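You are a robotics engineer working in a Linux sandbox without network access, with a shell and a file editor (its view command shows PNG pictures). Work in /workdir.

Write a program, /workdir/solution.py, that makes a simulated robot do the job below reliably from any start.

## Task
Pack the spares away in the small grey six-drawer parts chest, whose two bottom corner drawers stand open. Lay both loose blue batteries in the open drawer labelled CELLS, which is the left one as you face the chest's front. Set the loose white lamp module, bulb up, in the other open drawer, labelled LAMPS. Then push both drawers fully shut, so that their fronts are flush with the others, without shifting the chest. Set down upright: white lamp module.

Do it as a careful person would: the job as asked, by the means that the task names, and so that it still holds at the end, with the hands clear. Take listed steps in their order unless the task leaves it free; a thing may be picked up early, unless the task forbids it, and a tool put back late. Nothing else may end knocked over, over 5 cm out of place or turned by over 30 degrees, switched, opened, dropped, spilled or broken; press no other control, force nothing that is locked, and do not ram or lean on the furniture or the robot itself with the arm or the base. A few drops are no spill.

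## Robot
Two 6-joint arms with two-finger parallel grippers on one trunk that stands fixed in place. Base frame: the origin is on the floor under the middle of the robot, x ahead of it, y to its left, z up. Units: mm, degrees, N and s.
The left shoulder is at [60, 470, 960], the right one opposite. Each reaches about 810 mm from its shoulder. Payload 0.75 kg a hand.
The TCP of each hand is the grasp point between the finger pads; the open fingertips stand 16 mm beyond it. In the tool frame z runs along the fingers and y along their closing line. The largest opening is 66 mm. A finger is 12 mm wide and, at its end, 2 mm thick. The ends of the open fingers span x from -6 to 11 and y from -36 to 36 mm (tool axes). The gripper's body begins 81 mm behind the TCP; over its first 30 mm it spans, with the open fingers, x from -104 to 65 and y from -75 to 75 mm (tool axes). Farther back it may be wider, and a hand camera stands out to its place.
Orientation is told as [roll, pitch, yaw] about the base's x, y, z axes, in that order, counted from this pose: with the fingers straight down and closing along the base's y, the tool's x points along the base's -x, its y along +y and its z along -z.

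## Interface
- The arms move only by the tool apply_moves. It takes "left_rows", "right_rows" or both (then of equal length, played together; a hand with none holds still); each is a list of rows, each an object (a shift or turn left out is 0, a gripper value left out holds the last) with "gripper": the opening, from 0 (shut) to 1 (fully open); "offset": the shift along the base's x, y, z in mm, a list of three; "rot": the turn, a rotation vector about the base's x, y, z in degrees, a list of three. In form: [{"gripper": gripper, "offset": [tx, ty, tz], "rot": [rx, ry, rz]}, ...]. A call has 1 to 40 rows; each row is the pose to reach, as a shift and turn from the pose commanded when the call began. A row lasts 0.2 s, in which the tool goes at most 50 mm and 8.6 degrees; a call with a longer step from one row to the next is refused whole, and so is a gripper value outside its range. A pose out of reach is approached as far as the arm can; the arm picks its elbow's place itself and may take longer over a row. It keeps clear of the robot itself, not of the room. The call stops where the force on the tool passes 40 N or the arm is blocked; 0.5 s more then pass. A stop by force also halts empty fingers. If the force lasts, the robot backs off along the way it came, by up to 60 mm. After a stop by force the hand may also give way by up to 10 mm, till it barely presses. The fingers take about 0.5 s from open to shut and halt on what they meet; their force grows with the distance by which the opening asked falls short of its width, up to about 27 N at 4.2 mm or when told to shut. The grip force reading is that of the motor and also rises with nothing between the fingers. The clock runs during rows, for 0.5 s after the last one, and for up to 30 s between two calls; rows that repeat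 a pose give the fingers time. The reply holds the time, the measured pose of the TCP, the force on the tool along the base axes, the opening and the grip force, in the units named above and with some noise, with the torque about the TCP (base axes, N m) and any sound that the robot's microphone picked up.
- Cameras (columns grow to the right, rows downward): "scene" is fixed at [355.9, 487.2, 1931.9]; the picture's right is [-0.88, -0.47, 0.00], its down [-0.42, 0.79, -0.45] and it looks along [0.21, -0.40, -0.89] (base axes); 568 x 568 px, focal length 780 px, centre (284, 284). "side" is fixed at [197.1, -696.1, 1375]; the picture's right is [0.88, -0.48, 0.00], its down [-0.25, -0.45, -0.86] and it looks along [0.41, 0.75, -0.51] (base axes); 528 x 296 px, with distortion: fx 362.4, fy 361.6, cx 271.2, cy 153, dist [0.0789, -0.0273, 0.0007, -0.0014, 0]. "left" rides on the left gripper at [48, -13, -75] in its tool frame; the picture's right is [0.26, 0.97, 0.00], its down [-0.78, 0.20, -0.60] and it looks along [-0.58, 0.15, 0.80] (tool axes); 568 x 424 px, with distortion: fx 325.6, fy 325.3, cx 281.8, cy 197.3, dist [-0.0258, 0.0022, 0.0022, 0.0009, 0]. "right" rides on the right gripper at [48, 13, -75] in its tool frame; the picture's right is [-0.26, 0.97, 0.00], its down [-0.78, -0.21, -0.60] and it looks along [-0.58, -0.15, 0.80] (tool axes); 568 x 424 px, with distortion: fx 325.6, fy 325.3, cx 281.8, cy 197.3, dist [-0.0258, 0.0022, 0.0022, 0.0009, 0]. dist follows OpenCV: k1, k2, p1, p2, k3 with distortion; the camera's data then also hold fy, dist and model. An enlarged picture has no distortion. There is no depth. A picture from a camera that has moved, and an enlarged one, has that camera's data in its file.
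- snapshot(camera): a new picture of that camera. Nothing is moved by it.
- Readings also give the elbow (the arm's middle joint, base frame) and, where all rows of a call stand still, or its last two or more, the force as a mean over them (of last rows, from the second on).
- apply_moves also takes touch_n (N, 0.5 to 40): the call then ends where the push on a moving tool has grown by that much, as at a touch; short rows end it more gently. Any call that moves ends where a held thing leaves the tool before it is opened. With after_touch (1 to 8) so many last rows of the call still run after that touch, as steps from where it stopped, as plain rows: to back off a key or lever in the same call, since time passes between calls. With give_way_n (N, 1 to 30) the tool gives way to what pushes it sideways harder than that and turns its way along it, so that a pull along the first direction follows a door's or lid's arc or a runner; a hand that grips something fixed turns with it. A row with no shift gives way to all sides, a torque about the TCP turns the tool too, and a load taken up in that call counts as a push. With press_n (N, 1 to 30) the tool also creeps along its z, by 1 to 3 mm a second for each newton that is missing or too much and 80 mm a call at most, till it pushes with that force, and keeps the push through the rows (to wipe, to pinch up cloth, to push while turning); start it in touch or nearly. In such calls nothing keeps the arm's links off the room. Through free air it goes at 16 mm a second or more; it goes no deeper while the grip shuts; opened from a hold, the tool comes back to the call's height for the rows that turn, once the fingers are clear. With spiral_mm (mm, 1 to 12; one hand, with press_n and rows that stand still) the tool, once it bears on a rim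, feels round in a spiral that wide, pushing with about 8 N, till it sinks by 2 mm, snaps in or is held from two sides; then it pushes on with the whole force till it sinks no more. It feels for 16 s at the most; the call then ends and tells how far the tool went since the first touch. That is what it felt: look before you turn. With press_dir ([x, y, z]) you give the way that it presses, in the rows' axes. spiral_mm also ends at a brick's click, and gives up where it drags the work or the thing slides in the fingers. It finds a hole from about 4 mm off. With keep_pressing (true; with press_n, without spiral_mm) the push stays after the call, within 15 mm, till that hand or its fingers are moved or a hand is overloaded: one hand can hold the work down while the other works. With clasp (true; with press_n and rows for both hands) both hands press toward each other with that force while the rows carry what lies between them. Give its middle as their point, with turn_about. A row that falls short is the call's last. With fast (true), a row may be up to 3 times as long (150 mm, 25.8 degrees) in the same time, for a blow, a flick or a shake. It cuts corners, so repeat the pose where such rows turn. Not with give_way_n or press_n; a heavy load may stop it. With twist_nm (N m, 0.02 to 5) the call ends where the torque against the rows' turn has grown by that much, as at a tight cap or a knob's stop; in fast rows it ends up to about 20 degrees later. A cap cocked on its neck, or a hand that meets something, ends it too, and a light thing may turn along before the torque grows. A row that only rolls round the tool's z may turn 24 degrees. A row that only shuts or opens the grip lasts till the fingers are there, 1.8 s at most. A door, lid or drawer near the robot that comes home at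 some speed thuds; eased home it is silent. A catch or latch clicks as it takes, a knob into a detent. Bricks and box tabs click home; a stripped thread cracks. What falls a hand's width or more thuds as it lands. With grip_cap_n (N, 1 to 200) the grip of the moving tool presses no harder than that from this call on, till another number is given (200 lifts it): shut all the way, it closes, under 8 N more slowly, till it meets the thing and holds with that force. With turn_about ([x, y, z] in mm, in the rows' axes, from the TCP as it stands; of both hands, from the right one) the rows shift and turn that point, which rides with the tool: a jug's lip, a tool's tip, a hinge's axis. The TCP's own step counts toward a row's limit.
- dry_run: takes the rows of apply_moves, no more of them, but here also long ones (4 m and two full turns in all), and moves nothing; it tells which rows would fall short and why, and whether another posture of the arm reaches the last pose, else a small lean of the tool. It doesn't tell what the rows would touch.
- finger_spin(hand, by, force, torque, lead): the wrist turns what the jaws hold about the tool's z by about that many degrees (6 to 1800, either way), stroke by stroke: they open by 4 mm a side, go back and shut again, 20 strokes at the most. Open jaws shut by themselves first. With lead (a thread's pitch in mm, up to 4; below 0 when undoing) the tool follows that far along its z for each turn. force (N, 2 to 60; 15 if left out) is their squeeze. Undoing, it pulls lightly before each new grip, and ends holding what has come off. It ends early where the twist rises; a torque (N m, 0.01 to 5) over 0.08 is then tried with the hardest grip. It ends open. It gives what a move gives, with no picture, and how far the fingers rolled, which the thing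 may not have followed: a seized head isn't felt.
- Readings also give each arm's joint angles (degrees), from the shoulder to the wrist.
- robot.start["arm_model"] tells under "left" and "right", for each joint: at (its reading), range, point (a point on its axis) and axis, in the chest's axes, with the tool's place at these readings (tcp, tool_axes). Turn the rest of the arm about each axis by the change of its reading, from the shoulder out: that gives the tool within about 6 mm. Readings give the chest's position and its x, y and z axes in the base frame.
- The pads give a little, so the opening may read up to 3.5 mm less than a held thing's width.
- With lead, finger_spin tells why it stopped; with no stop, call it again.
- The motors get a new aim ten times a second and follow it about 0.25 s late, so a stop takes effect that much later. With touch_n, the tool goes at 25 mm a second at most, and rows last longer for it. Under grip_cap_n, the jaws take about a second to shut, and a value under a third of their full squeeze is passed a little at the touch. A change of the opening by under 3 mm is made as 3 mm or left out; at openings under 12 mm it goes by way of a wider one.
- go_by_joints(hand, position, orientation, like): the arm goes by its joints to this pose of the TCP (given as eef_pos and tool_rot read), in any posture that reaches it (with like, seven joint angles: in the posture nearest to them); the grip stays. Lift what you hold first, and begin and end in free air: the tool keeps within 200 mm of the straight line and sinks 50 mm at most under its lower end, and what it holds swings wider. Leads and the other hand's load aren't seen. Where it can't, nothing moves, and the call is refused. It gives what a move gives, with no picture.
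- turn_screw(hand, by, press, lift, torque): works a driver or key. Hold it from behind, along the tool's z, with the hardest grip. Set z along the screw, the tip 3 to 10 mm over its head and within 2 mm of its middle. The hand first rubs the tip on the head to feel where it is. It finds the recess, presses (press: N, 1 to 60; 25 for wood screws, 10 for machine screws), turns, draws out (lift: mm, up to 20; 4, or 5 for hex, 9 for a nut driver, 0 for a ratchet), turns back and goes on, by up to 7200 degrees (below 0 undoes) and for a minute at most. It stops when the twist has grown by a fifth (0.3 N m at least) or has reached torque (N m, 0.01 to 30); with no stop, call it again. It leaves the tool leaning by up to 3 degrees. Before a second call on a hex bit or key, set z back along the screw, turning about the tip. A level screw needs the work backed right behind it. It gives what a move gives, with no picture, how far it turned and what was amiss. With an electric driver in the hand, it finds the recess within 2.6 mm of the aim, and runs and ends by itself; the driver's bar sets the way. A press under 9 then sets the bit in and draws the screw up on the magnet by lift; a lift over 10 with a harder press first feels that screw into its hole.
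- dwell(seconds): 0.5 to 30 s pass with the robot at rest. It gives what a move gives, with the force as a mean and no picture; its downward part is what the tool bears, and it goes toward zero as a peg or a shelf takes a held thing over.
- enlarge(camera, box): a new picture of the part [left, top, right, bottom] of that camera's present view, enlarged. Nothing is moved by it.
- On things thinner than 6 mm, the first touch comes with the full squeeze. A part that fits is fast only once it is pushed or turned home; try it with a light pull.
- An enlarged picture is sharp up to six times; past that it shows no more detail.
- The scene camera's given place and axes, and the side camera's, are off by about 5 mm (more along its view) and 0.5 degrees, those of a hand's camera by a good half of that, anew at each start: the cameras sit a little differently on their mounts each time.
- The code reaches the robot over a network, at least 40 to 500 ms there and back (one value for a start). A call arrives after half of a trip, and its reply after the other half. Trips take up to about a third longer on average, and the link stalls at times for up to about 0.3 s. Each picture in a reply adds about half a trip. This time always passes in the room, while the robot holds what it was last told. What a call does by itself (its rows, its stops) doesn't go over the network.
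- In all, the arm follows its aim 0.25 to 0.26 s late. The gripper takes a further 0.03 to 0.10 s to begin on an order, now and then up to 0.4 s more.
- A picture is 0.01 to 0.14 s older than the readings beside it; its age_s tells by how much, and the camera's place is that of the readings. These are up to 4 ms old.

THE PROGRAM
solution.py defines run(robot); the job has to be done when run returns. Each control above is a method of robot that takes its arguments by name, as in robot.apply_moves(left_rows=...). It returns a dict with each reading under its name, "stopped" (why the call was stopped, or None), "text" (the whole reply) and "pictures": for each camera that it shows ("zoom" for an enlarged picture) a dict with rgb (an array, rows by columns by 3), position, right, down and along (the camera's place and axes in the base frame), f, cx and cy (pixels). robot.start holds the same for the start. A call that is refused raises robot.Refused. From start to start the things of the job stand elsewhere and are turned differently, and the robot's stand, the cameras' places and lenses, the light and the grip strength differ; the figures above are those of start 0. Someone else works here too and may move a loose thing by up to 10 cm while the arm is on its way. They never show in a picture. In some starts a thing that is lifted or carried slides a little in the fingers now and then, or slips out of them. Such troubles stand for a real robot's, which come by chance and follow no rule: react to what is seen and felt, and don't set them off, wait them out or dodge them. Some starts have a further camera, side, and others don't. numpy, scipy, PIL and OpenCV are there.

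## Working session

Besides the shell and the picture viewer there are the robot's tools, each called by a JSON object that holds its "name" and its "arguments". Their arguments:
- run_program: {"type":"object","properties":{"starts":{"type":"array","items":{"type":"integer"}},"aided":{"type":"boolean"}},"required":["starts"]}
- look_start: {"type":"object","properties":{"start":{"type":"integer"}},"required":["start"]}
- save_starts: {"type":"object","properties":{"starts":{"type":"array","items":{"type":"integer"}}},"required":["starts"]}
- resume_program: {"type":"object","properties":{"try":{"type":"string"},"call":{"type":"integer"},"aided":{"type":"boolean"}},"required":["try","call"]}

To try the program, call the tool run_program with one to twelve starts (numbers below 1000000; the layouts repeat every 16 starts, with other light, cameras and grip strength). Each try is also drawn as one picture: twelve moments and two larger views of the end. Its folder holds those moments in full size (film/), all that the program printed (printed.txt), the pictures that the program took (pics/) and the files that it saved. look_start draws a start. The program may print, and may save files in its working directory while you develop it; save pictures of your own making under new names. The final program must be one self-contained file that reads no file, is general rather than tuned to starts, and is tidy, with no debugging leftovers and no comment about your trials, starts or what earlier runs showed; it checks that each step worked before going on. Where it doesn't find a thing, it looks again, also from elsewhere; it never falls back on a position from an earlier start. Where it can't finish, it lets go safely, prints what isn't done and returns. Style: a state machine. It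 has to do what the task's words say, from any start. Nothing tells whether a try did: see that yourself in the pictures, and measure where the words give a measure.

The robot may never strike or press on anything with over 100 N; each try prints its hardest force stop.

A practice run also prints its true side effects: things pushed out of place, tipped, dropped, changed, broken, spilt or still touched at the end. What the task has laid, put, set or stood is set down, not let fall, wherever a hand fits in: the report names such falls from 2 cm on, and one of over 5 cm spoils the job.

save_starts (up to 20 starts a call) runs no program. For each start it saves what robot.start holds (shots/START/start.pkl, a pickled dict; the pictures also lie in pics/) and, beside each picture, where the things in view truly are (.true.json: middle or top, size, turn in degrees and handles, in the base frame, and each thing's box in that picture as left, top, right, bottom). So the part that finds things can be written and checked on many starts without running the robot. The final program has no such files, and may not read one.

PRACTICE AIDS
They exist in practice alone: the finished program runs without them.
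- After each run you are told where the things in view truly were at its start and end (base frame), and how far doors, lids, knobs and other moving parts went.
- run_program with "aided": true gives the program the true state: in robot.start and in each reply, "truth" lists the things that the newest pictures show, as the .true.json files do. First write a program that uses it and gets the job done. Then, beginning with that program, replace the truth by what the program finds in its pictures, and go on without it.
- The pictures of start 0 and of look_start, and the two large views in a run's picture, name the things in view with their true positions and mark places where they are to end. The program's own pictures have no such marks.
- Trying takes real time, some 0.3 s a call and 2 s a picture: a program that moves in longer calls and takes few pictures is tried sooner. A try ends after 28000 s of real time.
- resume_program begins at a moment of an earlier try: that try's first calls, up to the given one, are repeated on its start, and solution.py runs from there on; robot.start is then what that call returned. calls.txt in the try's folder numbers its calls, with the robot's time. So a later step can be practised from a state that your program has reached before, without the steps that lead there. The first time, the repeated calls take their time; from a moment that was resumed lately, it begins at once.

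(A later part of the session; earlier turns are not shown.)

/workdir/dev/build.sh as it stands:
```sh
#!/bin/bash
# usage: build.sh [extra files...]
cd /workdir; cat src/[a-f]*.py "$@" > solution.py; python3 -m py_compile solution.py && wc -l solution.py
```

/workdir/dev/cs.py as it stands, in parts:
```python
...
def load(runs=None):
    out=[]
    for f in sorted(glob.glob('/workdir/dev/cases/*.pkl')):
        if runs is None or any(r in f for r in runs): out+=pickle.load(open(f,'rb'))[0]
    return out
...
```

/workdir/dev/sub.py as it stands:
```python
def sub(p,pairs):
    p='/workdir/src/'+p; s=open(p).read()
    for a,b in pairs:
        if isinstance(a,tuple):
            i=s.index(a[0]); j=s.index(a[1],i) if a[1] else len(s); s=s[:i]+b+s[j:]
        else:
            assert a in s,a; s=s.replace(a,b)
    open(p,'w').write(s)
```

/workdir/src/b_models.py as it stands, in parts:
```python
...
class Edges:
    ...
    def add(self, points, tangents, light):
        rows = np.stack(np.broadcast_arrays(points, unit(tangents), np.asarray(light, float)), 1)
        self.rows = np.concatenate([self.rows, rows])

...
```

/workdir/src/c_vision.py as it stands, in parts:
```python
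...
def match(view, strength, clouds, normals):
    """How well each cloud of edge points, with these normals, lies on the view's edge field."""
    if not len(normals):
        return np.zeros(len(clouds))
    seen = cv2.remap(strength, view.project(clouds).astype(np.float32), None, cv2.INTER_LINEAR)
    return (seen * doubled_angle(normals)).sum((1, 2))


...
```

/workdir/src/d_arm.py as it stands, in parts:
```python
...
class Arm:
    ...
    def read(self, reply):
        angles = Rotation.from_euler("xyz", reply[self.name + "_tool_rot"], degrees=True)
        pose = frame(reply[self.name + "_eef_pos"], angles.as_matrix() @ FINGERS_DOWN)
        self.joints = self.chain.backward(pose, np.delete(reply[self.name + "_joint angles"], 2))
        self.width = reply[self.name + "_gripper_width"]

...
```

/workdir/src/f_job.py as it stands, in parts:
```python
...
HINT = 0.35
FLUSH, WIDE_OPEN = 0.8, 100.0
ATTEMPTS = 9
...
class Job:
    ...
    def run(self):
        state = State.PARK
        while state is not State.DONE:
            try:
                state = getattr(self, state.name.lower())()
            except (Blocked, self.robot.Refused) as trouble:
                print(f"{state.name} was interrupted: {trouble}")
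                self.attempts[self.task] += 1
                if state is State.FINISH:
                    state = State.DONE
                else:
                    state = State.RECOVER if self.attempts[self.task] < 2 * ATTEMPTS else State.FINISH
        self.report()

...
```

{"name": "run_program", "arguments": {"starts": [96,97,98,99,100,101,102,103], "aided": true}}

```text
start 96: the program ran to its end; ended at 271 s after 144 calls; force stops 0; side effects: none; picture: runs/017_start96/film.png
truly, at the start (base frame, mm): battery middle [694.0, 248.0, 807.0], turned 6.0 degrees; inside of the cells drawer top [600.0, 108.0, 808.0], turned -90.0 degrees; battery middle [741.0, 300.0, 807.0], turned 65.0 degrees; lamp module middle [595.0, -324.0, 816.0], turned -154.0 degrees; inside of the lamps drawer top [600.0, -108.0, 808.0], turned -90.0 degrees; cells drawer middle [615.0, 108.0, 821.0], slid to 120.0 (shut 0.0, open 125.0); lamps drawer middle [615.0, -108.0, 821.0], slid to 120.0 (shut 0.0, open 125.0)
truly, at the end (base frame, mm): battery middle [724.0, 91.0, 815.0], turned -13.0 degrees; battery middle [729.0, 118.0, 815.0], turned -169.0 degrees; lamp module middle [726.0, -97.0, 824.0], turned -162.0 degrees; inside of the lamps drawer top [720.0, -108.0, 808.0], turned -90.0 degrees; cells drawer middle [735.0, 108.0, 821.0], slid to -0.0 (shut 0.0, open 125.0); lamps drawer middle [735.0, -108.0, 821.0], slid to 0.0 (shut 0.0, open 125.0)
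truly, parts that move: cells drawer slides from 0 (shut) to 125 (open) mm: 120 at the start, -0 to 121 on the way, -0 at the end; lamps drawer slides from 0 (shut) to 125 (open) mm: 120 at the start, -0 to 120 on the way, 0 at the end; links drawer slides from 0 (shut) to 125 (open) mm: 0 at the start, 0 to 0 on the way, 0 at the end; fuses drawer slides from 0 (shut) to 125 (open) mm: 0 at the start, 0 to 0 on the way, 0 at the end; resistors drawer slides from 0 (shut) to 125 (open) mm: 0 at the start, 0 to 0 on the way, 0 at the end; leds drawer slides from 0 (shut) to 125 (open) mm: 0 at the start, 0 to 0 on the way, 0 at the end
The spares are packed and both drawers shut.

start 97: the program ran to its end; ended at 241 s after 125 calls; force stops 0; side effects: none; picture: runs/017_start97/film.png
truly, at the start (base frame, mm): battery middle [614.0, 238.0, 807.0], turned 176.0 degrees; inside of the cells drawer top [550.0, 108.0, 808.0], turned -90.0 degrees; battery middle [518.0, 288.0, 807.0], turned 151.0 degrees; lamp module middle [551.0, -214.0, 816.0], turned -178.0 degrees; inside of the lamps drawer top [550.0, -108.0, 808.0], turned -90.0 degrees; cells drawer middle [565.0, 108.0, 821.0], slid to 120.0 (shut 0.0, open 125.0); lamps drawer middle [565.0, -108.0, 821.0], slid to 120.0 (shut 0.0, open 125.0); leds drawer middle [685.0, -108.0, 883.0], slid to 0.0 (shut 0.0, open 125.0); fuses drawer middle [685.0, 0.0, 883.0], slid to 0.0 (shut 0.0, open 125.0); parts chest middle [690.0, 0.0, 864.0], turned -90.0 degrees; resistors drawer middle [685.0, 0.0, 821.0], slid to 0.0 (shut 0.0, open 125.0); links drawer middle [685.0, 108.0, 883.0], slid to 0.0 (shut 0.0, open 125.0)
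truly, at the end (base frame, mm): battery middle [676.0, 119.0, 815.0], turned -172.0 degrees; lamp module middle [667.0, -104.0, 824.0], turned -160.0 degrees; inside of the lamps drawer top [670.0, -108.0, 808.0], turned -90.0 degrees; cells drawer middle [685.0, 108.0, 821.0], slid to -0.0 (shut 0.0, open 125.0); lamps drawer middle [685.0, -108.0, 821.0], slid to 0.0 (shut 0.0, open 125.0)
truly, parts that move: cells drawer slides from 0 (shut) to 125 (open) mm: 120 at the start, -0 to 120.1 on the way, -0 at the end; lamps drawer slides from 0 (shut) to 125 (open) mm: 120 at the start, -0 to 120 on the way, 0 at the end; leds drawer slides from 0 (shut) to 125 (open) mm: 0 at the start, 0 to 0 on the way, 0 at the end; fuses drawer slides from 0 (shut) to 125 (open) mm: 0 at the start, 0 to 0 on the way, 0 at the end; resistors drawer slides from 0 (shut) to 125 (open) mm: 0 at the start, 0 to 0 on the way, 0 at the end; links drawer slides from 0 (shut) to 125 (open) mm: 0 at the start, 0 to 0 on the way, 0 at the end; main switch slides from 0 (shut) to 6 (open) mm: 0 at the start, 0 to 0 on the way, 0 at the end
The spares are packed and both drawers shut.

start 98: the program ran to its end; ended at 239 s after 122 calls; force stops 0; side effects: none; picture: runs/017_start98/film.png
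truly, at the start (base frame, mm): battery middle [565.0, 195.0, 807.0], turned -97.0 degrees; inside of the cells drawer top [550.0, 108.0, 808.0], turned -90.0 degrees; battery middle [573.0, 379.0, 807.0], turned 163.0 degrees; lamp module middle [560.0, -363.0, 816.0], turned -46.0 degrees; inside of the lamps drawer top [550.0, -108.0, 808.0], turned -90.0 degrees; cells drawer middle [565.0, 108.0, 821.0], slid to 120.0 (shut 0.0, open 125.0); lamps drawer middle [565.0, -108.0, 821.0], slid to 120.0 (shut 0.0, open 125.0); leds drawer middle [685.0, -108.0, 883.0], slid to 0.0 (shut 0.0, open 125.0); fuses drawer middle [685.0, 0.0, 883.0], slid to 0.0 (shut 0.0, open 125.0); links drawer middle [685.0, 108.0, 883.0], slid to 0.0 (shut 0.0, open 125.0)
truly, at the end (base frame, mm): battery middle [662.0, 120.0, 815.0], turned -172.0 degrees; lamp module middle [674.0, -100.0, 824.0], turned 20.0 degrees; inside of the lamps drawer top [670.0, -108.0, 808.0], turned -90.0 degrees; cells drawer middle [685.0, 108.0, 821.0], slid to -0.0 (shut 0.0, open 125.0); lamps drawer middle [685.0, -108.0, 821.0], slid to 0.0 (shut 0.0, open 125.0)
truly, parts that move: cells drawer slides from 0 (shut) to 125 (open) mm: 120 at the start, -0 to 120 on the way, -0 at the end; lamps drawer slides from 0 (shut) to 125 (open) mm: 120 at the start, -0 to 120 on the way, 0 at the end; leds drawer slides from 0 (shut) to 125 (open) mm: 0 at the start, 0 to 0 on the way, 0 at the end; fuses drawer slides from 0 (shut) to 125 (open) mm: 0 at the start, 0 to 0 on the way, 0 at the end; links drawer slides from 0 (shut) to 125 (open) mm: 0 at the start, 0 to 0 on the way, 0 at the end; resistors drawer slides from 0 (shut) to 125 (open) mm: 0 at the start, 0 to 0 on the way, 0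 at the end
The spares are packed and both drawers shut.

start 99: the program ran to its end; ended at 219 s after 117 calls; force stops 0; side effects: none; picture: runs/017_start99/film.png
truly, at the start (base frame, mm): battery middle [500.0, 387.0, 807.0], turned 164.0 degrees; inside of the cells drawer top [550.0, 158.0, 808.0], turned -90.0 degrees; battery middle [711.0, 298.0, 807.0], turned -18.0 degrees; lamp module middle [579.0, -193.0, 816.0], turned -123.0 degrees; inside of the lamps drawer top [550.0, -58.0, 808.0], turned -90.0 degrees; cells drawer middle [565.0, 158.0, 821.0], slid to 120.0 (shut 0.0, open 125.0); lamps drawer middle [565.0, -58.0, 821.0], slid to 120.0 (shut 0.0, open 125.0); leds drawer middle [685.0, -58.0, 883.0], slid to 0.0 (shut 0.0, open 125.0)
truly, at the end (base frame, mm): battery middle [658.0, 139.0, 815.0], turned 171.0 degrees; battery middle [679.0, 168.0, 815.0], turned 14.0 degrees; lamp module middle [676.0, -47.0, 824.0], turned -149.0 degrees; inside of the lamps drawer top [670.0, -58.0, 808.0], turned -90.0 degrees; cells drawer middle [685.0, 158.0, 821.0], slid to -0.0 (shut 0.0, open 125.0); lamps drawer middle [685.0, -58.0, 821.0], slid to 0.0 (shut 0.0, open 125.0)
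truly, parts that move: cells drawer slides from 0 (shut) to 125 (open) mm: 120 at the start, -0 to 120.1 on the way, -0 at the end; lamps drawer slides from 0 (shut) to 125 (open) mm: 120 at the start, -0 to 120 on the way, 0 at the end; leds drawer slides from 0 (shut) to 125 (open) mm: 0 at the start, 0 to 0 on the way, 0 at the end; links drawer slides from 0 (shut) to 125 (open) mm: 0 at the start, 0 to 0 on the way, 0 at the end; fuses drawer slides from 0 (shut) to 125 (open) mm: 0 at the start, 0 to 0 on the way, 0 at the end; resistors drawer slides from 0 (shut) to 125 (open) mm: 0 at the start, 0 to 0 on the way, 0 at the end
The spares are packed and both drawers shut.

start 100: the program ran to its end; ended at 217 s after 112 calls; force stops 0; side effects: none; picture: runs/017_start100/film.png
truly, at the start (base frame, mm): battery middle [653.0, 265.0, 807.0], turned -141.0 degrees; inside of the cells drawer top [550.0, 108.0, 808.0], turned -90.0 degrees; battery middle [581.0, 371.0, 807.0], turned 129.0 degrees; lamp module middle [652.0, -282.0, 816.0], turned 177.0 degrees; inside of the lamps drawer top [550.0, -108.0, 808.0], turned -90.0 degrees; cells drawer middle [565.0, 108.0, 821.0], slid to 120.0 (shut 0.0, open 125.0); lamps drawer middle [565.0, -108.0, 821.0], slid to 120.0 (shut 0.0, open 125.0); leds drawer middle [685.0, -108.0, 883.0], slid to 0.0 (shut 0.0, open 125.0)
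truly, at the end (base frame, mm): battery middle [677.0, 113.0, 815.0], turned -168.0 degrees; lamp module middle [670.0, -100.0, 824.0], turned -159.0 degrees; inside of the lamps drawer top [670.0, -108.0, 808.0], turned -90.0 degrees; cells drawer middle [685.0, 108.0, 821.0], slid to -0.0 (shut 0.0, open 125.0); lamps drawer middle [685.0, -108.0, 821.0], slid to 0.0 (shut 0.0, open 125.0)
truly, parts that move: cells drawer slides from 0 (shut) to 125 (open) mm: 120 at the start, -0 to 120 on the way, -0 at the end; lamps drawer slides from 0 (shut) to 125 (open) mm: 120 at the start, -0 to 120 on the way, 0 at the end; leds drawer slides from 0 (shut) to 125 (open) mm: 0 at the start, 0 to 0 on the way, 0 at the end; links drawer slides from 0 (shut) to 125 (open) mm: 0 at the start, 0 to 0 on the way, 0 at the end; fuses drawer slides from 0 (shut) to 125 (open) mm: 0 at the start, 0 to 0 on the way, 0 at the end; resistors drawer slides from 0 (shut) to 125 (open) mm: 0 at the start, 0 to 0 on the way, 0 at the end
The spares are packed and both drawers shut.

start 101: the program ran to its end; ended at 228 s after 117 calls; force stops 0; side effects: none; picture: runs/017_start101/film.png
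truly, at the start (base frame, mm): battery middle [562.0, 253.0, 807.0], turned 149.0 degrees; inside of the cells drawer top [550.0, 108.0, 808.0], turned -90.0 degrees; battery middle [579.0, 323.0, 807.0], turned -18.0 degrees; lamp module middle [624.0, -346.0, 816.0], turned -84.0 degrees; inside of the lamps drawer top [550.0, -108.0, 808.0], turned -90.0 degrees; cells drawer middle [565.0, 108.0, 821.0], slid to 120.0 (shut 0.0, open 125.0); lamps drawer middle [565.0, -108.0, 821.0], slid to 120.0 (shut 0.0, open 125.0); leds drawer middle [685.0, -108.0, 883.0], slid to 0.0 (shut 0.0, open 125.0); fuses drawer middle [685.0, 0.0, 883.0], slid to 0.0 (shut 0.0, open 125.0); links drawer middle [685.0, 108.0, 883.0], slid to 0.0 (shut 0.0, open 125.0); parts chest middle [690.0, 0.0, 864.0], turned -90.0 degrees; resistors drawer middle [685.0, 0.0, 821.0], slid to 0.0 (shut 0.0, open 125.0)
truly, at the end (base frame, mm): battery middle [666.0, 90.0, 815.0], turned 169.0 degrees; battery middle [674.0, 118.0, 815.0], turned 12.0 degrees; lamp module middle [671.0, -101.0, 824.0], turned -11.0 degrees; inside of the lamps drawer top [670.0, -108.0, 808.0], turned -90.0 degrees; cells drawer middle [685.0, 108.0, 821.0], slid to -0.0 (shut 0.0, open 125.0); lamps drawer middle [685.0, -108.0, 821.0], slid to 0.0 (shut 0.0, open 125.0)
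truly, parts that move: cells drawer slides from 0 (shut) to 125 (open) mm: 120 at the start, -0 to 120.1 on the way, -0 at the end; lamps drawer slides from 0 (shut) to 125 (open) mm: 120 at the start, -0 to 120 on the way, 0 at the end; leds drawer slides from 0 (shut) to 125 (open) mm: 0 at the start, 0 to 0 on the way, 0 at the end; fuses drawer slides from 0 (shut) to 125 (open) mm: 0 at the start, 0 to 0 on the way, 0 at the end; links drawer slides from 0 (shut) to 125 (open) mm: 0 at the start, 0 to 0 on the way, 0 at the end; resistors drawer slides from 0 (shut) to 125 (open) mm: 0 at the start, 0 to 0 on the way, 0 at the end
The spares are packed and both drawers shut.

start 102: the program ran to its end; ended at 224 s after 117 calls; force stops 0; side effects: none; picture: runs/017_start102/film.png
truly, at the start (base frame, mm): battery middle [518.0, 235.0, 807.0], turned 169.0 degrees; inside of the cells drawer top [550.0, 58.0, 808.0], turned -90.0 degrees; battery middle [611.0, 297.0, 807.0], turned -12.0 degrees; lamp module middle [556.0, -262.0, 816.0], turned 108.0 degrees; inside of the lamps drawer top [550.0, -158.0, 808.0], turned -90.0 degrees; cells drawer middle [565.0, 58.0, 821.0], slid to 120.0 (shut 0.0, open 125.0); lamps drawer middle [565.0, -158.0, 821.0], slid to 120.0 (shut 0.0, open 125.0); leds drawer middle [685.0, -158.0, 883.0], slid to 0.0 (shut 0.0, open 125.0); fuses drawer middle [685.0, -50.0, 883.0], slid to 0.0 (shut 0.0, open 125.0); parts chest middle [690.0, -50.0, 864.0], turned -90.0 degrees; resistors drawer middle [685.0, -50.0, 821.0], slid to 0.0 (shut 0.0, open 125.0); links drawer middle [685.0, 58.0, 883.0], slid to 0.0 (shut 0.0, open 125.0)
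truly, at the end (base frame, mm): battery middle [675.0, 38.0, 815.0], turned 170.0 degrees; battery middle [675.0, 72.0, 815.0], turned 5.0 degrees; lamp module middle [674.0, -152.0, 824.0], turned 42.0 degrees; inside of the lamps drawer top [670.0, -158.0, 808.0], turned -90.0 degrees; cells drawer middle [685.0, 58.0, 821.0], slid to -0.0 (shut 0.0, open 125.0); lamps drawer middle [685.0, -158.0, 821.0], slid to 0.0 (shut 0.0, open 125.0)
truly, parts that move: cells drawer slides from 0 (shut) to 125 (open) mm: 120 at the start, -0 to 120 on the way, -0 at the end; lamps drawer slides from 0 (shut) to 125 (open) mm: 120 at the start, -0 to 120 on the way, 0 at the end; leds drawer slides from 0 (shut) to 125 (open) mm: 0 at the start, 0 to 0 on the way, 0 at the end; fuses drawer slides from 0 (shut) to 125 (open) mm: 0 at the start, 0 to 0 on the way, 0 at the end; resistors drawer slides from 0 (shut) to 125 (open) mm: 0 at the start, 0 to 0 on the way, 0 at the end; links drawer slides from 0 (shut) to 125 (open) mm: 0 at the start, 0 to 0 on the way, 0 at the end
The spares are packed and both drawers shut.

start 103: the program ran to its end; ended at 239 s after 118 calls; force stops 0; side effects: none; picture: runs/017_start103/film.png
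truly, at the start (base frame, mm): battery middle [491.0, 347.0, 807.0], turned 76.0 degrees; inside of the cells drawer top [550.0, 108.0, 808.0], turned -90.0 degrees; battery middle [679.0, 328.0, 807.0], turned 11.0 degrees; lamp module middle [509.0, -256.0, 816.0], turned -50.0 degrees; inside of the lamps drawer top [550.0, -108.0, 808.0], turned -90.0 degrees; cells drawer middle [565.0, 108.0, 821.0], slid to 120.0 (shut 0.0, open 125.0); lamps drawer middle [565.0, -108.0, 821.0], slid to 120.0 (shut 0.0, open 125.0); leds drawer middle [685.0, -108.0, 883.0], slid to 0.0 (shut 0.0, open 125.0); fuses drawer middle [685.0, 0.0, 883.0], slid to 0.0 (shut 0.0, open 125.0); parts chest middle [690.0, 0.0, 864.0], turned -90.0 degrees; resistors drawer middle [685.0, 0.0, 821.0], slid to 0.0 (shut 0.0, open 125.0); links drawer middle [685.0, 108.0, 883.0], slid to 0.0 (shut 0.0, open 125.0)
truly, at the end (base frame, mm): battery middle [661.0, 89.0, 815.0], turned 171.0 degrees; lamp module middle [677.0, -98.0, 824.0], turned 3.0 degrees; inside of the lamps drawer top [670.0, -108.0, 808.0], turned -90.0 degrees; cells drawer middle [685.0, 108.0, 821.0], slid to -0.0 (shut 0.0, open 125.0); lamps drawer middle [685.0, -108.0, 821.0], slid to 0.0 (shut 0.0, open 125.0)
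truly, parts that move: cells drawer slides from 0 (shut) to 125 (open) mm: 120 at the start, -0 to 120 on the way, -0 at the end; lamps drawer slides from 0 (shut) to 125 (open) mm: 120 at the start, -0 to 120 on the way, 0 at the end; leds drawer slides from 0 (shut) to 125 (open) mm: 0 at the start, 0 to 0 on the way, 0 at the end; fuses drawer slides from 0 (shut) to 125 (open) mm: 0 at the start, 0 to 0 on the way, 0 at the end; resistors drawer slides from 0 (shut) to 125 (open) mm: 0 at the start, 0 to 0 on the way, 0 at the end; links drawer slides from 0 (shut) to 125 (open) mm: 0 at the start, 0 to 0 on the way, 0 at the end
The spares are packed and both drawers shut.
```

```bash
cd /workdir; cat > dev/chk.py <<'E'
import sys,re,glob,pickle,numpy as np
for d in sorted(glob.glob(f'/workdir/runs/{sys.argv[1]}_*'),key=lambda s:int(s.split('start')[-1])):
    T=open(d+'/trace.txt').read(); L=T.split('\n')
    st=[re.match(r'\[\d+ \d+s\] (\w+)',l).group(1) for l in L if l.startswith('[')]
    ab={'PARK':'','FIND_CHEST':'','CHOOSE':'','CALIBRATE':'c','FIND':'F','AIM':'A','STAND_UP':'U','GRIP':'G','CARRY':'C','SET_DOWN':'S','CHECK_DRAWER':'d ','PUSH':'P','CHECK_TABLE':'t','PULL':'PULL','RECOVER':'!R','FINISH':'.'}
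    slid=[float(x) for x in re.findall(r'held slid ([\d.]+)',T)]
    miss=[np.linalg.norm([float(v) for v in x.split()]) for x in re.findall(r'miss \((.*?)\)',T)]
    cost=[float(x) for x in re.findall(r' c([\d.]+) tip',T)]
    err=[np.linalg.norm([float(v) for v in x.split()]) for x in re.findall(r'(?:sight True|held slid).*est-true \((.*?)\)',T)]
    held=[float(re.search(r'\[(.*)\]',L[i-1]).group(1)) for i,l in enumerate(L) if 'held slid' in l]
    sv=re.findall(r'survey (\w)\w+ (-?[\d.]+)',T)
    log=pickle.load(open(d+'/log.pkl','rb')); last=''
    f=max(np.linalg.norm(o[s+'_ft_force']) for n,t,k,o in log for s in('left','right') if s+'_ft_force' in o)
    for n,t,k,o in log:
        b=[x for x in o.get('truth') or [] if x['name']=='battery']
        if t=='check_drawer' and len(b)==2: last=[round(x['centre'][2]) for x in b]
    print(d.split('/')[-1],''.join(ab[s] for s in st),'| slid %.1f miss %.1f cost %.0f err %.1f heldsup %.2f F %.0f'%(max(slid,default=0),max(miss,default=0),max(cost,default=0),max(err,default=0),min(held,default=0),f),'shut',[a+b for a,b in sv if float(b)<20],last,'CALFAIL'*('CAL FAILED' in T),'camF'*('cam False' in T),'side'*('side' in log[0][3]['pictures']))
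    for l in L:
        if 'EXC' in l or 'Traceback' in l or 'sight False' in l: print('     ',l[:150])
E
python3 dev/chk.py 017
```

```text
017_start96 cFAGCSd FAGCSAGCSd cFAGCSd PtPt. | slid 7.2 miss 2.4 cost 6 err 4.1 heldsup 0.71 F 34 shut ['T0.4', 'T0.6'] [815, 815]   side
017_start97 cFAGCSd FAGCSd cFAGCSd PtPPt. | slid 1.2 miss 1.6 cost 2 err 1.5 heldsup 0.79 F 31 shut ['T0.8', 'T0.9', 'T0.7', 'T0.4'] [815, 815] CALFAIL  side
017_start98 cFAGCSd FAGCSd cFAGAGCSd PtPt. | slid 4.1 miss 1.7 cost 3 err 2.6 heldsup 0.78 F 32 shut ['T0.6', 'T0.4'] [815, 815]   side
017_start99 cFAGCSd FAGCSd cFAGCSd PtPt. | slid 6.8 miss 1.7 cost 3 err 4.8 heldsup 0.71 F 27 shut ['T0.6', 'T0.5'] [815, 815]   side
017_start100 cFAGCSd FAGCSd cFAGCSd PtPt. | slid 4.4 miss 1.6 cost 4 err 3.4 heldsup 0.79 F 28 shut ['T0.5', 'T0.2'] [815, 815]   side
017_start101 cFAGCSd FAGCSd cFAGCSd PtPt. | slid 5.3 miss 2.7 cost 3 err 2.1 heldsup 0.74 F 32 shut ['T0.3', 'T0.5'] [815, 815]   side
017_start102 cFAGCSd FAGCSd cFAGCSd PtPt. | slid 5.5 miss 1.6 cost 6 err 2.5 heldsup 0.74 F 32 shut ['T0.7', 'T0.2'] [815, 815]   side
017_start103 cFAGCSd FAGCSd cFAGAGCSd PtPt. | slid 6.4 miss 1.6 cost 2 err 2.0 heldsup 0.63 F 29 shut ['T0.4', 'T0.3'] [815, 815]   side
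```

```bash
cd /workdir; grep -h -B1 -E 'held slid ([3-9]|[0-9]{2})\.' runs/017_*/trace.txt | grep -v '^--' | paste - - | cut -c1-150; echo; sed -n '/CALIBRATE lamp/,/CHECK_DRAWER/p' runs/017_start99/trace.txt | cut -c1-150; grep -B4 -A3 'CAL FAILED' runs/017_start97/trace.txt | cut -c1-120; python3 - <<'E'
import pickle,glob,numpy as np
for d in sorted(glob.glob('/workdir/runs/017_*')):
    log=pickle.load(open(d+'/log.pkl','rb'))
    f=max((np.linalg.norm(o[s+'_ft_force']),i,t,s,o[s+'_joint angles'][3]) for i,(n,t,k,o) in enumerate(log) for s in('left','right') if s+'_ft_force' in o)
    print(d[-8:],f)
E
```

```text
      fits [0.79]	   held slid 4.4 (-3.7 0.1 15.2) (0.81 0.00 -0.59) w 13.0  est-true (2.8 0.4 0.7) yaw 0 tilt 1
      fits [0.76]	   held slid 5.3 (3.0 0.0 9.3) (-0.91 0.01 0.41) w 12.9  est-true (-1.1 0.6 1.4) yaw -0 tilt 4
      fits [0.93]	   held slid 4.7 (8.8 -0.1 27.8) (0.65 0.71 -0.26) w 14.8  est-true (0.4 -0.3 -0.0) yaw 180 tilt 1
      fits [0.74]	   held slid 5.5 (2.3 -0.1 9.4) (-0.88 0.01 0.48) w 13.0  est-true (-1.3 -0.1 2.0) yaw 1 tilt 4
      fits [0.82]	   held slid 3.5 (7.1 -0.4 30.5) (-0.94 0.16 0.30) w 11.0  est-true (0.4 0.4 -0.1) yaw 0 tilt 4
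      fits [0.83]	   held slid 6.4 (11.8 0.1 26.7) (0.79 0.47 -0.41) w 10.8  est-true (-0.4 -0.8 0.4) yaw -180 tilt 0
      fits [0.85]	   held slid 3.8 (10.6 -0.6 28.3) (0.80 0.49 -0.35) w 10.8  est-true (0.2 0.7 -0.4) yaw 180 tilt 5
      fits [0.71]	   held slid 7.2 (2.8 0.1 8.0) (-0.77 -0.01 0.64) w 12.9  est-true (-2.2 0.9 1.2) yaw 0 tilt 19
      fits [0.84]	   held slid 4.1 (2.1 -0.0 9.9) (-0.92 0.02 0.38) w 13.0  est-true (-1.4 0.2 1.3) yaw 1 tilt 1
      fits [0.87]	   held slid 3.3 (11.2 -0.2 29.9) (0.87 0.27 -0.40) w 11.5  est-true (0.1 -0.0 0.4) yaw -179 tilt 1
      fits [0.76]	   held slid 6.8 (1.7 -0.1 8.8) (-0.79 0.00 0.62) w 12.9  est-true (-1.0 0.2 2.7) yaw -0 tilt 11
      fits [0.83]	   held slid 3.2 (11.6 0.0 28.4) (-0.87 -0.09 0.49) w 11.2  est-true (-0.7 0.7 1.6) yaw 179 tilt 0

[64 106s] CALIBRATE lamp module
   cam True (46.4 13.2 -78.1)
[74 124s] CHOOSE 
[74 124s] FIND lamp module
      fits [0.71, 0.41, 0.36, 0.43]
      fits [0.92, 0.32, 0.14, 0.29]
   spot scene ['(-26 -244 0) est-true (-0.5 -0.6 0.3) yaw -180 tilt 0']
[76 124s] AIM lamp module
   grasp  c0.1 tip(-25 -241 17) ang(61 27 0) d509 o32 target (-26 -244 0) 57
      fits [0.86, 0.39, 0.23, 0.43]
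   sight True (-26.0 -242.8 -0.5) 57  est-true (0.1 0.2 -0.2) yaw 180 tilt 0
[78 132s] GRIP lamp module
      fits [0.84, 0.38, 0.29, 0.5]
   sight True (-25.9 -242.7 0.4) 57  est-true (0.0 0.4 0.7) yaw -180 tilt 0
   miss (0.1 0.2 0.5)
   width 11.2
   back (0.5 -1.2 0.2)
[84 146s] CARRY lamp module
      fits [0.83]
   held slid 3.2 (11.6 0.0 28.4) (-0.87 -0.09 0.49) w 11.2  est-true (-0.7 0.7 1.6) yaw 179 tilt 0
   dest True c0.5 tip(-45 -92 27) ang(36 30 -0) d552 o20
[86 150s] SET_DOWN lamp module
   survey False 119.9 [120.0]
      fits [0.85]
   held slid 0.9 (11.6 -0.3 28.1) (-0.87 -0.09 0.48) w 11.2  est-true (0.1 0.4 0.9) yaw 179 tilt 2
   miss (-0.4 -0.5 0.3)
   width 20.3
   back (-0.2 -0.8 0.3)
[92 161s] CHECK_DRAWER lamp module
      fits [0.82]
   held slid 1.0 (-0.3 0.2 11.2) (0.93 -0.01 -0.38) w 13.0  est-true (0.2 -0.2 0.6) yaw 1 tilt 5
   dest True c0.5 tip(-61 90 14) ang(-10 19 -12) d538 o22
[28 52s] SET_DOWN battery
   CAL FAILED
   survey False 120.1 [120.0]
      fits [0.81]
   held slid 0.1 (-0.3 0.2 11.1) (0.93 -0.01 -0.38) w 13.0  est-true (0.9 -0.2 0.2) yaw 0 tilt 8
start100 (np.float64(28.09608513654527), 110, 'check_table', 'left', 45.2)
start101 (np.float64(31.953873004692248), 104, 'check_table', 'right', 44.0)
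start102 (np.float64(31.538389305733418), 115, 'check_table', 'left', 45.1)
start103 (np.float64(28.74108557448727), 116, 'check_table', 'left', 45.3)
_start96 (np.float64(33.77351032984282), 88, 'calibrate', 'right', 44.7)
_start97 (np.float64(31.156700723921332), 104, 'check_table', 'right', 47.2)
_start98 (np.float64(32.38888698303787), 109, 'check_table', 'right', 46.7)
_start99 (np.float64(27.30659261057666), 104, 'check_table', 'right', 44.4)
```

```bash
cd /workdir; for s in 98 103; do sed -n '/FIND lamp/,/SET_DOWN/p' runs/017_start$s/trace.txt | cut -c1-140; done; sed -n '/CHECK_DRAWER/,/CALIBRATE lamp/p' runs/017_start96/trace.txt | grep -v fits | cut -c1-140 | sed -n 4,42p
```

```text
[69 125s] FIND lamp module
      fits [0.53, 0.4, 0.43, 0.36]
      fits [0.27, 0.28, 0.27, 0.35]
      fits [0.17, 0.28, 0.33, 0.21]
      fits [0.16, 0.17, 0.17, 0.39]
   spot scene []
      fits [0.61, 0.22, 0.23, 0.21]
      fits [0.86, 0.32, 0.27, 0.4]
   spot right ['(-46 -363 0) est-true (-0.6 -0.3 0.3) yaw 180 tilt 0']
[76 134s] AIM lamp module
   grasp  c0.2 tip(-42 -365 17) ang(-23 22 0) d458 o32 target (-46 -363 0) 134
      fits [0.8, 0.17, 0.14, 0.14]
   sight True (-43.9 -363.3 -1.3) 134  est-true (1.0 -0.3 -1.0) yaw 180 tilt 0
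[78 140s] GRIP lamp module
      fits [0.89, 0.33, 0.05, 0.24]
   sight True (-67.1 -413.7 0.3) 143  est-true (0.0 0.3 0.6) yaw 180 tilt 0
   back (0.7 0.3 -0.7)
[81 148s] AIM lamp module
   grasp  c0.2 tip(-64 -415 17) ang(-21 22 0) d424 o32 target (-67 -414 0) 143
      fits [0.79, 0.3, 0.15, 0.19]
   sight True (-66.6 -413.6 -0.3) 143  est-true (0.5 0.5 0.0) yaw -180 tilt 0
[83 150s] GRIP lamp module
      fits [0.86, 0.14, 0.58, 0.2]
   sight True (-66.2 -413.6 -0.1) 143  est-true (0.7 0.3 0.2) yaw 180 tilt 0
   miss (1.0 0.2 1.3)
   width 11.5
   back (-0.0 1.0 -1.5)
[89 163s] CARRY lamp module
      fits [0.87]
   held slid 3.3 (11.2 -0.2 29.9) (0.87 0.27 -0.40) w 11.5  est-true (0.1 -0.0 0.4) yaw -179 tilt 1
   dest True c0.0 tip(-49 -96 27) ang(36 25 -0) d540 o20
[91 169s] SET_DOWN lamp module
[69 123s] FIND lamp module
      fits [0.71, 0.3, 0.4, 0.29]
      fits [0.91, 0.31, 0.24, 0.32]
   spot scene ['(-96 -256 0) est-true (-0.3 0.3 0.3) yaw 180 tilt 0']
[71 123s] AIM lamp module
   grasp  c1.0 tip(-98 -253 17) ang(114 22 0) d507 o32 target (-96 -256 0) 130
      fits [0.89, 0.36, 0.25, 0.5]
   sight True (-96.9 -256.3 -0.0) 130  est-true (-1.0 -0.2 0.3) yaw -180 tilt 0
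[73 133s] GRIP lamp module
      fits [0.18, 0.93, 0.2, 0.17]
   sight True (-47.3 -283.6 0.6) 114  est-true (-1.3 -0.5 0.9) yaw 180 tilt 0
   back (0.1 -1.5 0.9)
[76 141s] AIM lamp module
   grasp  c0.4 tip(-45 -286 18) ang(-38 22 -0) d502 o32 target (-47 -284 1) 114
      fits [0.9, 0.26, 0.17, 0.14]
   sight True (-45.0 -284.1 -1.1) 114  est-true (1.1 -1.1 -0.8) yaw -180 tilt 0
[78 149s] GRIP lamp module
      fits [0.89, 0.25, 0.46, 0.18]
   sight True (-45.1 -284.1 -0.9) 114  est-true (1.0 -1.1 -0.7) yaw 180 tilt 0
   miss (-0.3 0.2 -1.0)
   width 13.3
   back (-0.2 0.4 0.7)
[85 164s] CARRY lamp module
      fits [0.83]
   held slid 6.4 (11.8 0.1 26.7) (0.79 0.47 -0.41) w 10.8  est-true (-0.4 -0.8 0.4) yaw -180 tilt 0
   dest True c0.0 tip(-43 -94 25) ang(31 27 -1) d536 o20
[87 169s] SET_DOWN lamp module
[43 71s] FIND battery
   spot scene ['(86 300 7) est-true (0.4 0.3 0.0) yaw -0 tilt 0']
[45 71s] AIM battery
   grasp END c1.7 tip(88 300 6) ang(-26 44 -0) d564 o66 target (86 300 7) 65
   sight True (89.5 298.9 5.2) 63  est-true (3.5 -1.1 -1.8) yaw -2 tilt 0
[47 76s] GRIP battery
   sight True (88.9 299.3 6.8) 64  est-true (2.9 -0.7 -0.2) yaw -1 tilt 0
   miss (-0.3 0.4 1.0)
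   width 49.0
   back (0.8 1.3 -1.2)
[53 88s] CARRY battery
   held slid 2.9 (0.2 0.2 13.2) (0.01 1.00 -0.03) w 49.0  est-true (0.9 -0.4 0.6) yaw 1 tilt 0
   spot scene []
   dest False c0.5 tip(-68 399 6) ang(67 5 -1) d530 o58
[57 95s] SET_DOWN battery
   held slid 0.5 (0.5 0.1 13.0) (0.01 1.00 -0.02) w 49.0  est-true (-1.5 1.3 -1.0) yaw 0 tilt 38
   miss (0.5 0.1 0.8)
   width 58.1
   back (2.6 -0.8 2.4)
[63 106s] AIM battery
   grasp  c0.4 tip(-66 398 4) ang(-23 25 -0) d452 o27 target (-68 398 7) 158
   sight True (-65.3 397.8 6.3) 158  est-true (0.7 -0.2 -0.7) yaw 0 tilt 46
[65 112s] GRIP battery
   sight True (-65.7 398.2 7.4) 158  est-true (0.3 0.2 0.4) yaw 0 tilt 46
   miss (0.4 0.3 0.0)
   width 12.9
   back (-0.5 1.1 -1.5)
[71 123s] CARRY battery
   held slid 0.6 (1.0 0.1 11.9) (0.90 -0.01 -0.44) w 12.9  est-true (0.4 0.2 0.1) yaw -0 tilt 46
   dest True c5.5 tip(-41 116 18) ang(10 35 -5) d563 o22
[73 128s] SET_DOWN battery
   survey True 121.0 [120.7]
   held slid 0.7 (1.4 -0.1 11.4) (0.90 -0.00 -0.44) w 12.9  est-true (0.7 -0.4 0.7) yaw -0 tilt 52
   miss (-0.7 0.7 -1.1)
   width 22.0
   back (-1.7 0.3 0.9)
[81 142s] CHECK_DRAWER battery
   spot left ['(-46 118 15) est-true (0.8 0.2 0.1) yaw -0 tilt 58', '(-52 91 15) est-true (0.5 0.3 0.0) yaw 0 tilt 0']
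[84 144s] CHOOSE 
```

```bash
cd /workdir/dev; python3 - <<'E'
from sub import sub
sub('f_job.py',[("FLUSH, WIDE_OPEN = 0.8, 100.0","FLUSH, WIDE_OPEN = 1.1, 100.0")])
E
cd ..; dev/build.sh; python3 - <<'E'
import ast,re,collections
s=open('/workdir/solution.py').read(); t=ast.parse(s)
names=collections.Counter(re.findall(r'[A-Za-z_]\w*',s))
defs=set()
for n in ast.walk(t):
    if isinstance(n,(ast.FunctionDef,ast.ClassDef)): defs.add(n.name)
    if isinstance(n,ast.Name) and isinstance(n.ctx,ast.Store): defs.add(n.id)
    if isinstance(n,ast.Attribute) and isinstance(n.ctx,ast.Store): defs.add(n.attr)
    if isinstance(n,ast.alias): defs.add(n.asname or n.name)
    if isinstance(n,ast.arg): defs.add(n.arg)
print('once:',[d for d in defs if names[d]<2])
for f in ast.walk(t):
    if isinstance(f,ast.FunctionDef):
        st={n.id for n in ast.walk(f) if isinstance(n,ast.Name) and isinstance(n.ctx,ast.Store)}|{a.arg for a in f.args.args}
        ld={n.id for n in ast.walk(f) if isinstance(n,ast.Name) and isinstance(n.ctx,ast.Load)}
        u=st-ld-{'_','self'}
        if u: print(f.name,u)
L=s.split('\n'); print([(i+1,len(l)) for i,l in enumerate(L) if len(l)>108])
print([i for i,l in enumerate(L) if re.match(r'(def|class) |# ---',l) and i>2 and not(L[i-1]==''==L[i-2]) and not L[i-1].startswith('@')])
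print([l.strip() for l in L if '#' in l and '# ---' not in l])
E
sed -n 1,94p src/b_models.py
```

```text
1820 solution.py
once: ['check_drawer', 'choose', 'finish', 'push', 'recover', 'check_table', 'aim', 'set_down', 'stand_up']
sweep {'score'}
offer {'yaw'}
offer {'lean'}
offer {'yaw', 'lean'}
[(1417, 109), (1519, 109), (1816, 109)]
[18, 48, 784]
['CORE = np.outer(np.arange(-18, 19, 3), X_AXIS)  # points along the middle of a spare', "# How the spares rest on a level at the origin; a tipped lamp lies on its plate's edge and bulb.", "TABLE_SAFE_X = TABLE_EDGE_X + 45  # things are not lifted nearer to the table's edge than this", "# Poses of the left hand as x, y, z, yaw, lean; the right hand's are their mirror images."]
# ------------------------------------------------------------------ edge models

BLUER = 2


class Edges:
    """Points on a thing's edges, each with its direction and, if known, its lighter side.

    That side is given as a unit vector; one of length BLUER gives the bluer side instead.
    """

    def __init__(self, spacing):
        self.spacing = spacing
        self.rows = np.zeros((0, 3, 3))

    def add(self, points, tangents, light):
        rows = np.stack(np.broadcast_arrays(points, unit(tangents), np.asarray(light, float)), 1)
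        self.rows = np.concatenate([self.rows, rows])

    def line(self, a, b, light=(0, 0, 0), density=1.0):
        a, b = np.array(a, float), np.array(b, float)
        count = max(2, round(density * np.linalg.norm(b - a) / self.spacing))
        self.add(a + np.outer((np.arange(count) + 0.5) / count, b - a), b - a, light)

    def arc(self, centre, u, v, radius, span=(0, 360), lighter=0):
        """A circle's arc from u toward v; lighter is 1 outside, -1 inside, 0 unknown."""
        count = max(4, round(np.radians(span[1] - span[0]) * radius / self.spacing))
        angle = np.radians(span[0] + (np.arange(count) + 0.5) / count * (span[1] - span[0]))
        cos, sin = np.cos(angle)[:, None], np.sin(angle)[:, None]
        outward = cos * u + sin * v
        self.add(centre + radius * outward, cos * v - sin * u, lighter * outward)

    def panel(self, x, y, half_width, bottom, top, lighter=0):
        """A rectangle parallel to the chest's front; lighter is 1 if its inside is."""
        for s, z in ((1, bottom), (-1, top)):
            self.line((x, y - half_width, z), (x, y + half_width, z), s * lighter * Z_AXIS)
            side = y - s * half_width
            self.line((x, side, bottom), (x, side, top), s * lighter * Y_AXIS)

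    def seen_from(self, eye, boxes):
        return self.rows[~hidden(self.rows[:, 0], eye, boxes)]


def add_front(edges, y, z, out):
    face, half = -out - FRONT_PROUD, DRAWER_HALF_WIDTH
    edges.panel(face, y, half, z + DRAWER_BOTTOM, z + FRONT_TOP, lighter=int(out < 2))
    edges.panel(face, y, LABEL_HALF_WIDTH, z + LABEL_BOTTOM, z + LABEL_TOP)
    if out >= 2:
        back = face + FRONT_THICKNESS
        edges.line((back, y - half, FRONT_TOP), (back, y + half, FRONT_TOP), -X_AXIS)


def add_rims(edges, y, out):
    if out >= 20:
        for s, (wall, light) in product((-1, 1), ((0, -1), (DRAWER_WALL, 1))):
            side = y + s * (DRAWER_HALF_WIDTH - wall)
            edges.line((8 - out, side, DRAWER_RIM), (-3, side, DRAWER_RIM), s * light * Y_AXIS)


def chest_model(drawers, unsure=None):
    """The chest with its corner drawers this far out, less the front of the unsure one."""
    edges = Edges(5.0)
    half, top = CHEST_HALF_WIDTH, CHEST_HEIGHT
    for x in (0, CHEST_DEPTH):
        edges.line((x, -half, top), (x, half, top))
    for y in (-half, half):
        edges.line((0, y, top), (CHEST_DEPTH, y, top))
        for x in (0, CHEST_DEPTH):
            edges.line((x, y, 0), (x, y, top))
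    add_front(edges, 0, 0, 0)
    for k in (-1, 0, 1):
        add_front(edges, k * COLUMN_PITCH, ROW_PITCH, 0)
    for name, out in drawers.items():
        add_rims(edges, DRAWER_Y[name], out)
        if name != unsure:
            add_front(edges, DRAWER_Y[name], 0, out)
    boxes = chest_boxes(drawers)
    return lambda eye: edges.seen_from(eye, boxes)


def drawer_model(name, out):
    edges = Edges(3.0)
    add_front(edges, DRAWER_Y[name], 0, out)
    boxes = chest_boxes({name: out})
    return lambda eye: edges.seen_from(eye, boxes)


def cell_model(eye):
    """A battery about its middle; it lies along x with its grey cap at +x."""
    edges = Edges(1.0)
    up = unit(eye * (0, 1, 1))
    side = np.cross(X_AXIS, up)
    limb = np.degrees(np.arccos(min(0.5, CELL_RADIUS / np.hypot(eye[1], eye[2]))))
    start, border, end = np.outer((-CELL_HALF_LENGTH, CELL_BLUE_END, CELL_HALF_LENGTH), X_AXIS)
```

```bash
cd /workdir/dev; python3 - <<'E'
from sub import sub
sub('f_job.py',[("except (Blocked, self.robot.Refused) as trouble:","except (Blocked, self.robot.Refused, ValueError) as trouble:")])
E
cd ..; dev/build.sh dev/rec.py
```

```text
1887 solution.py
```

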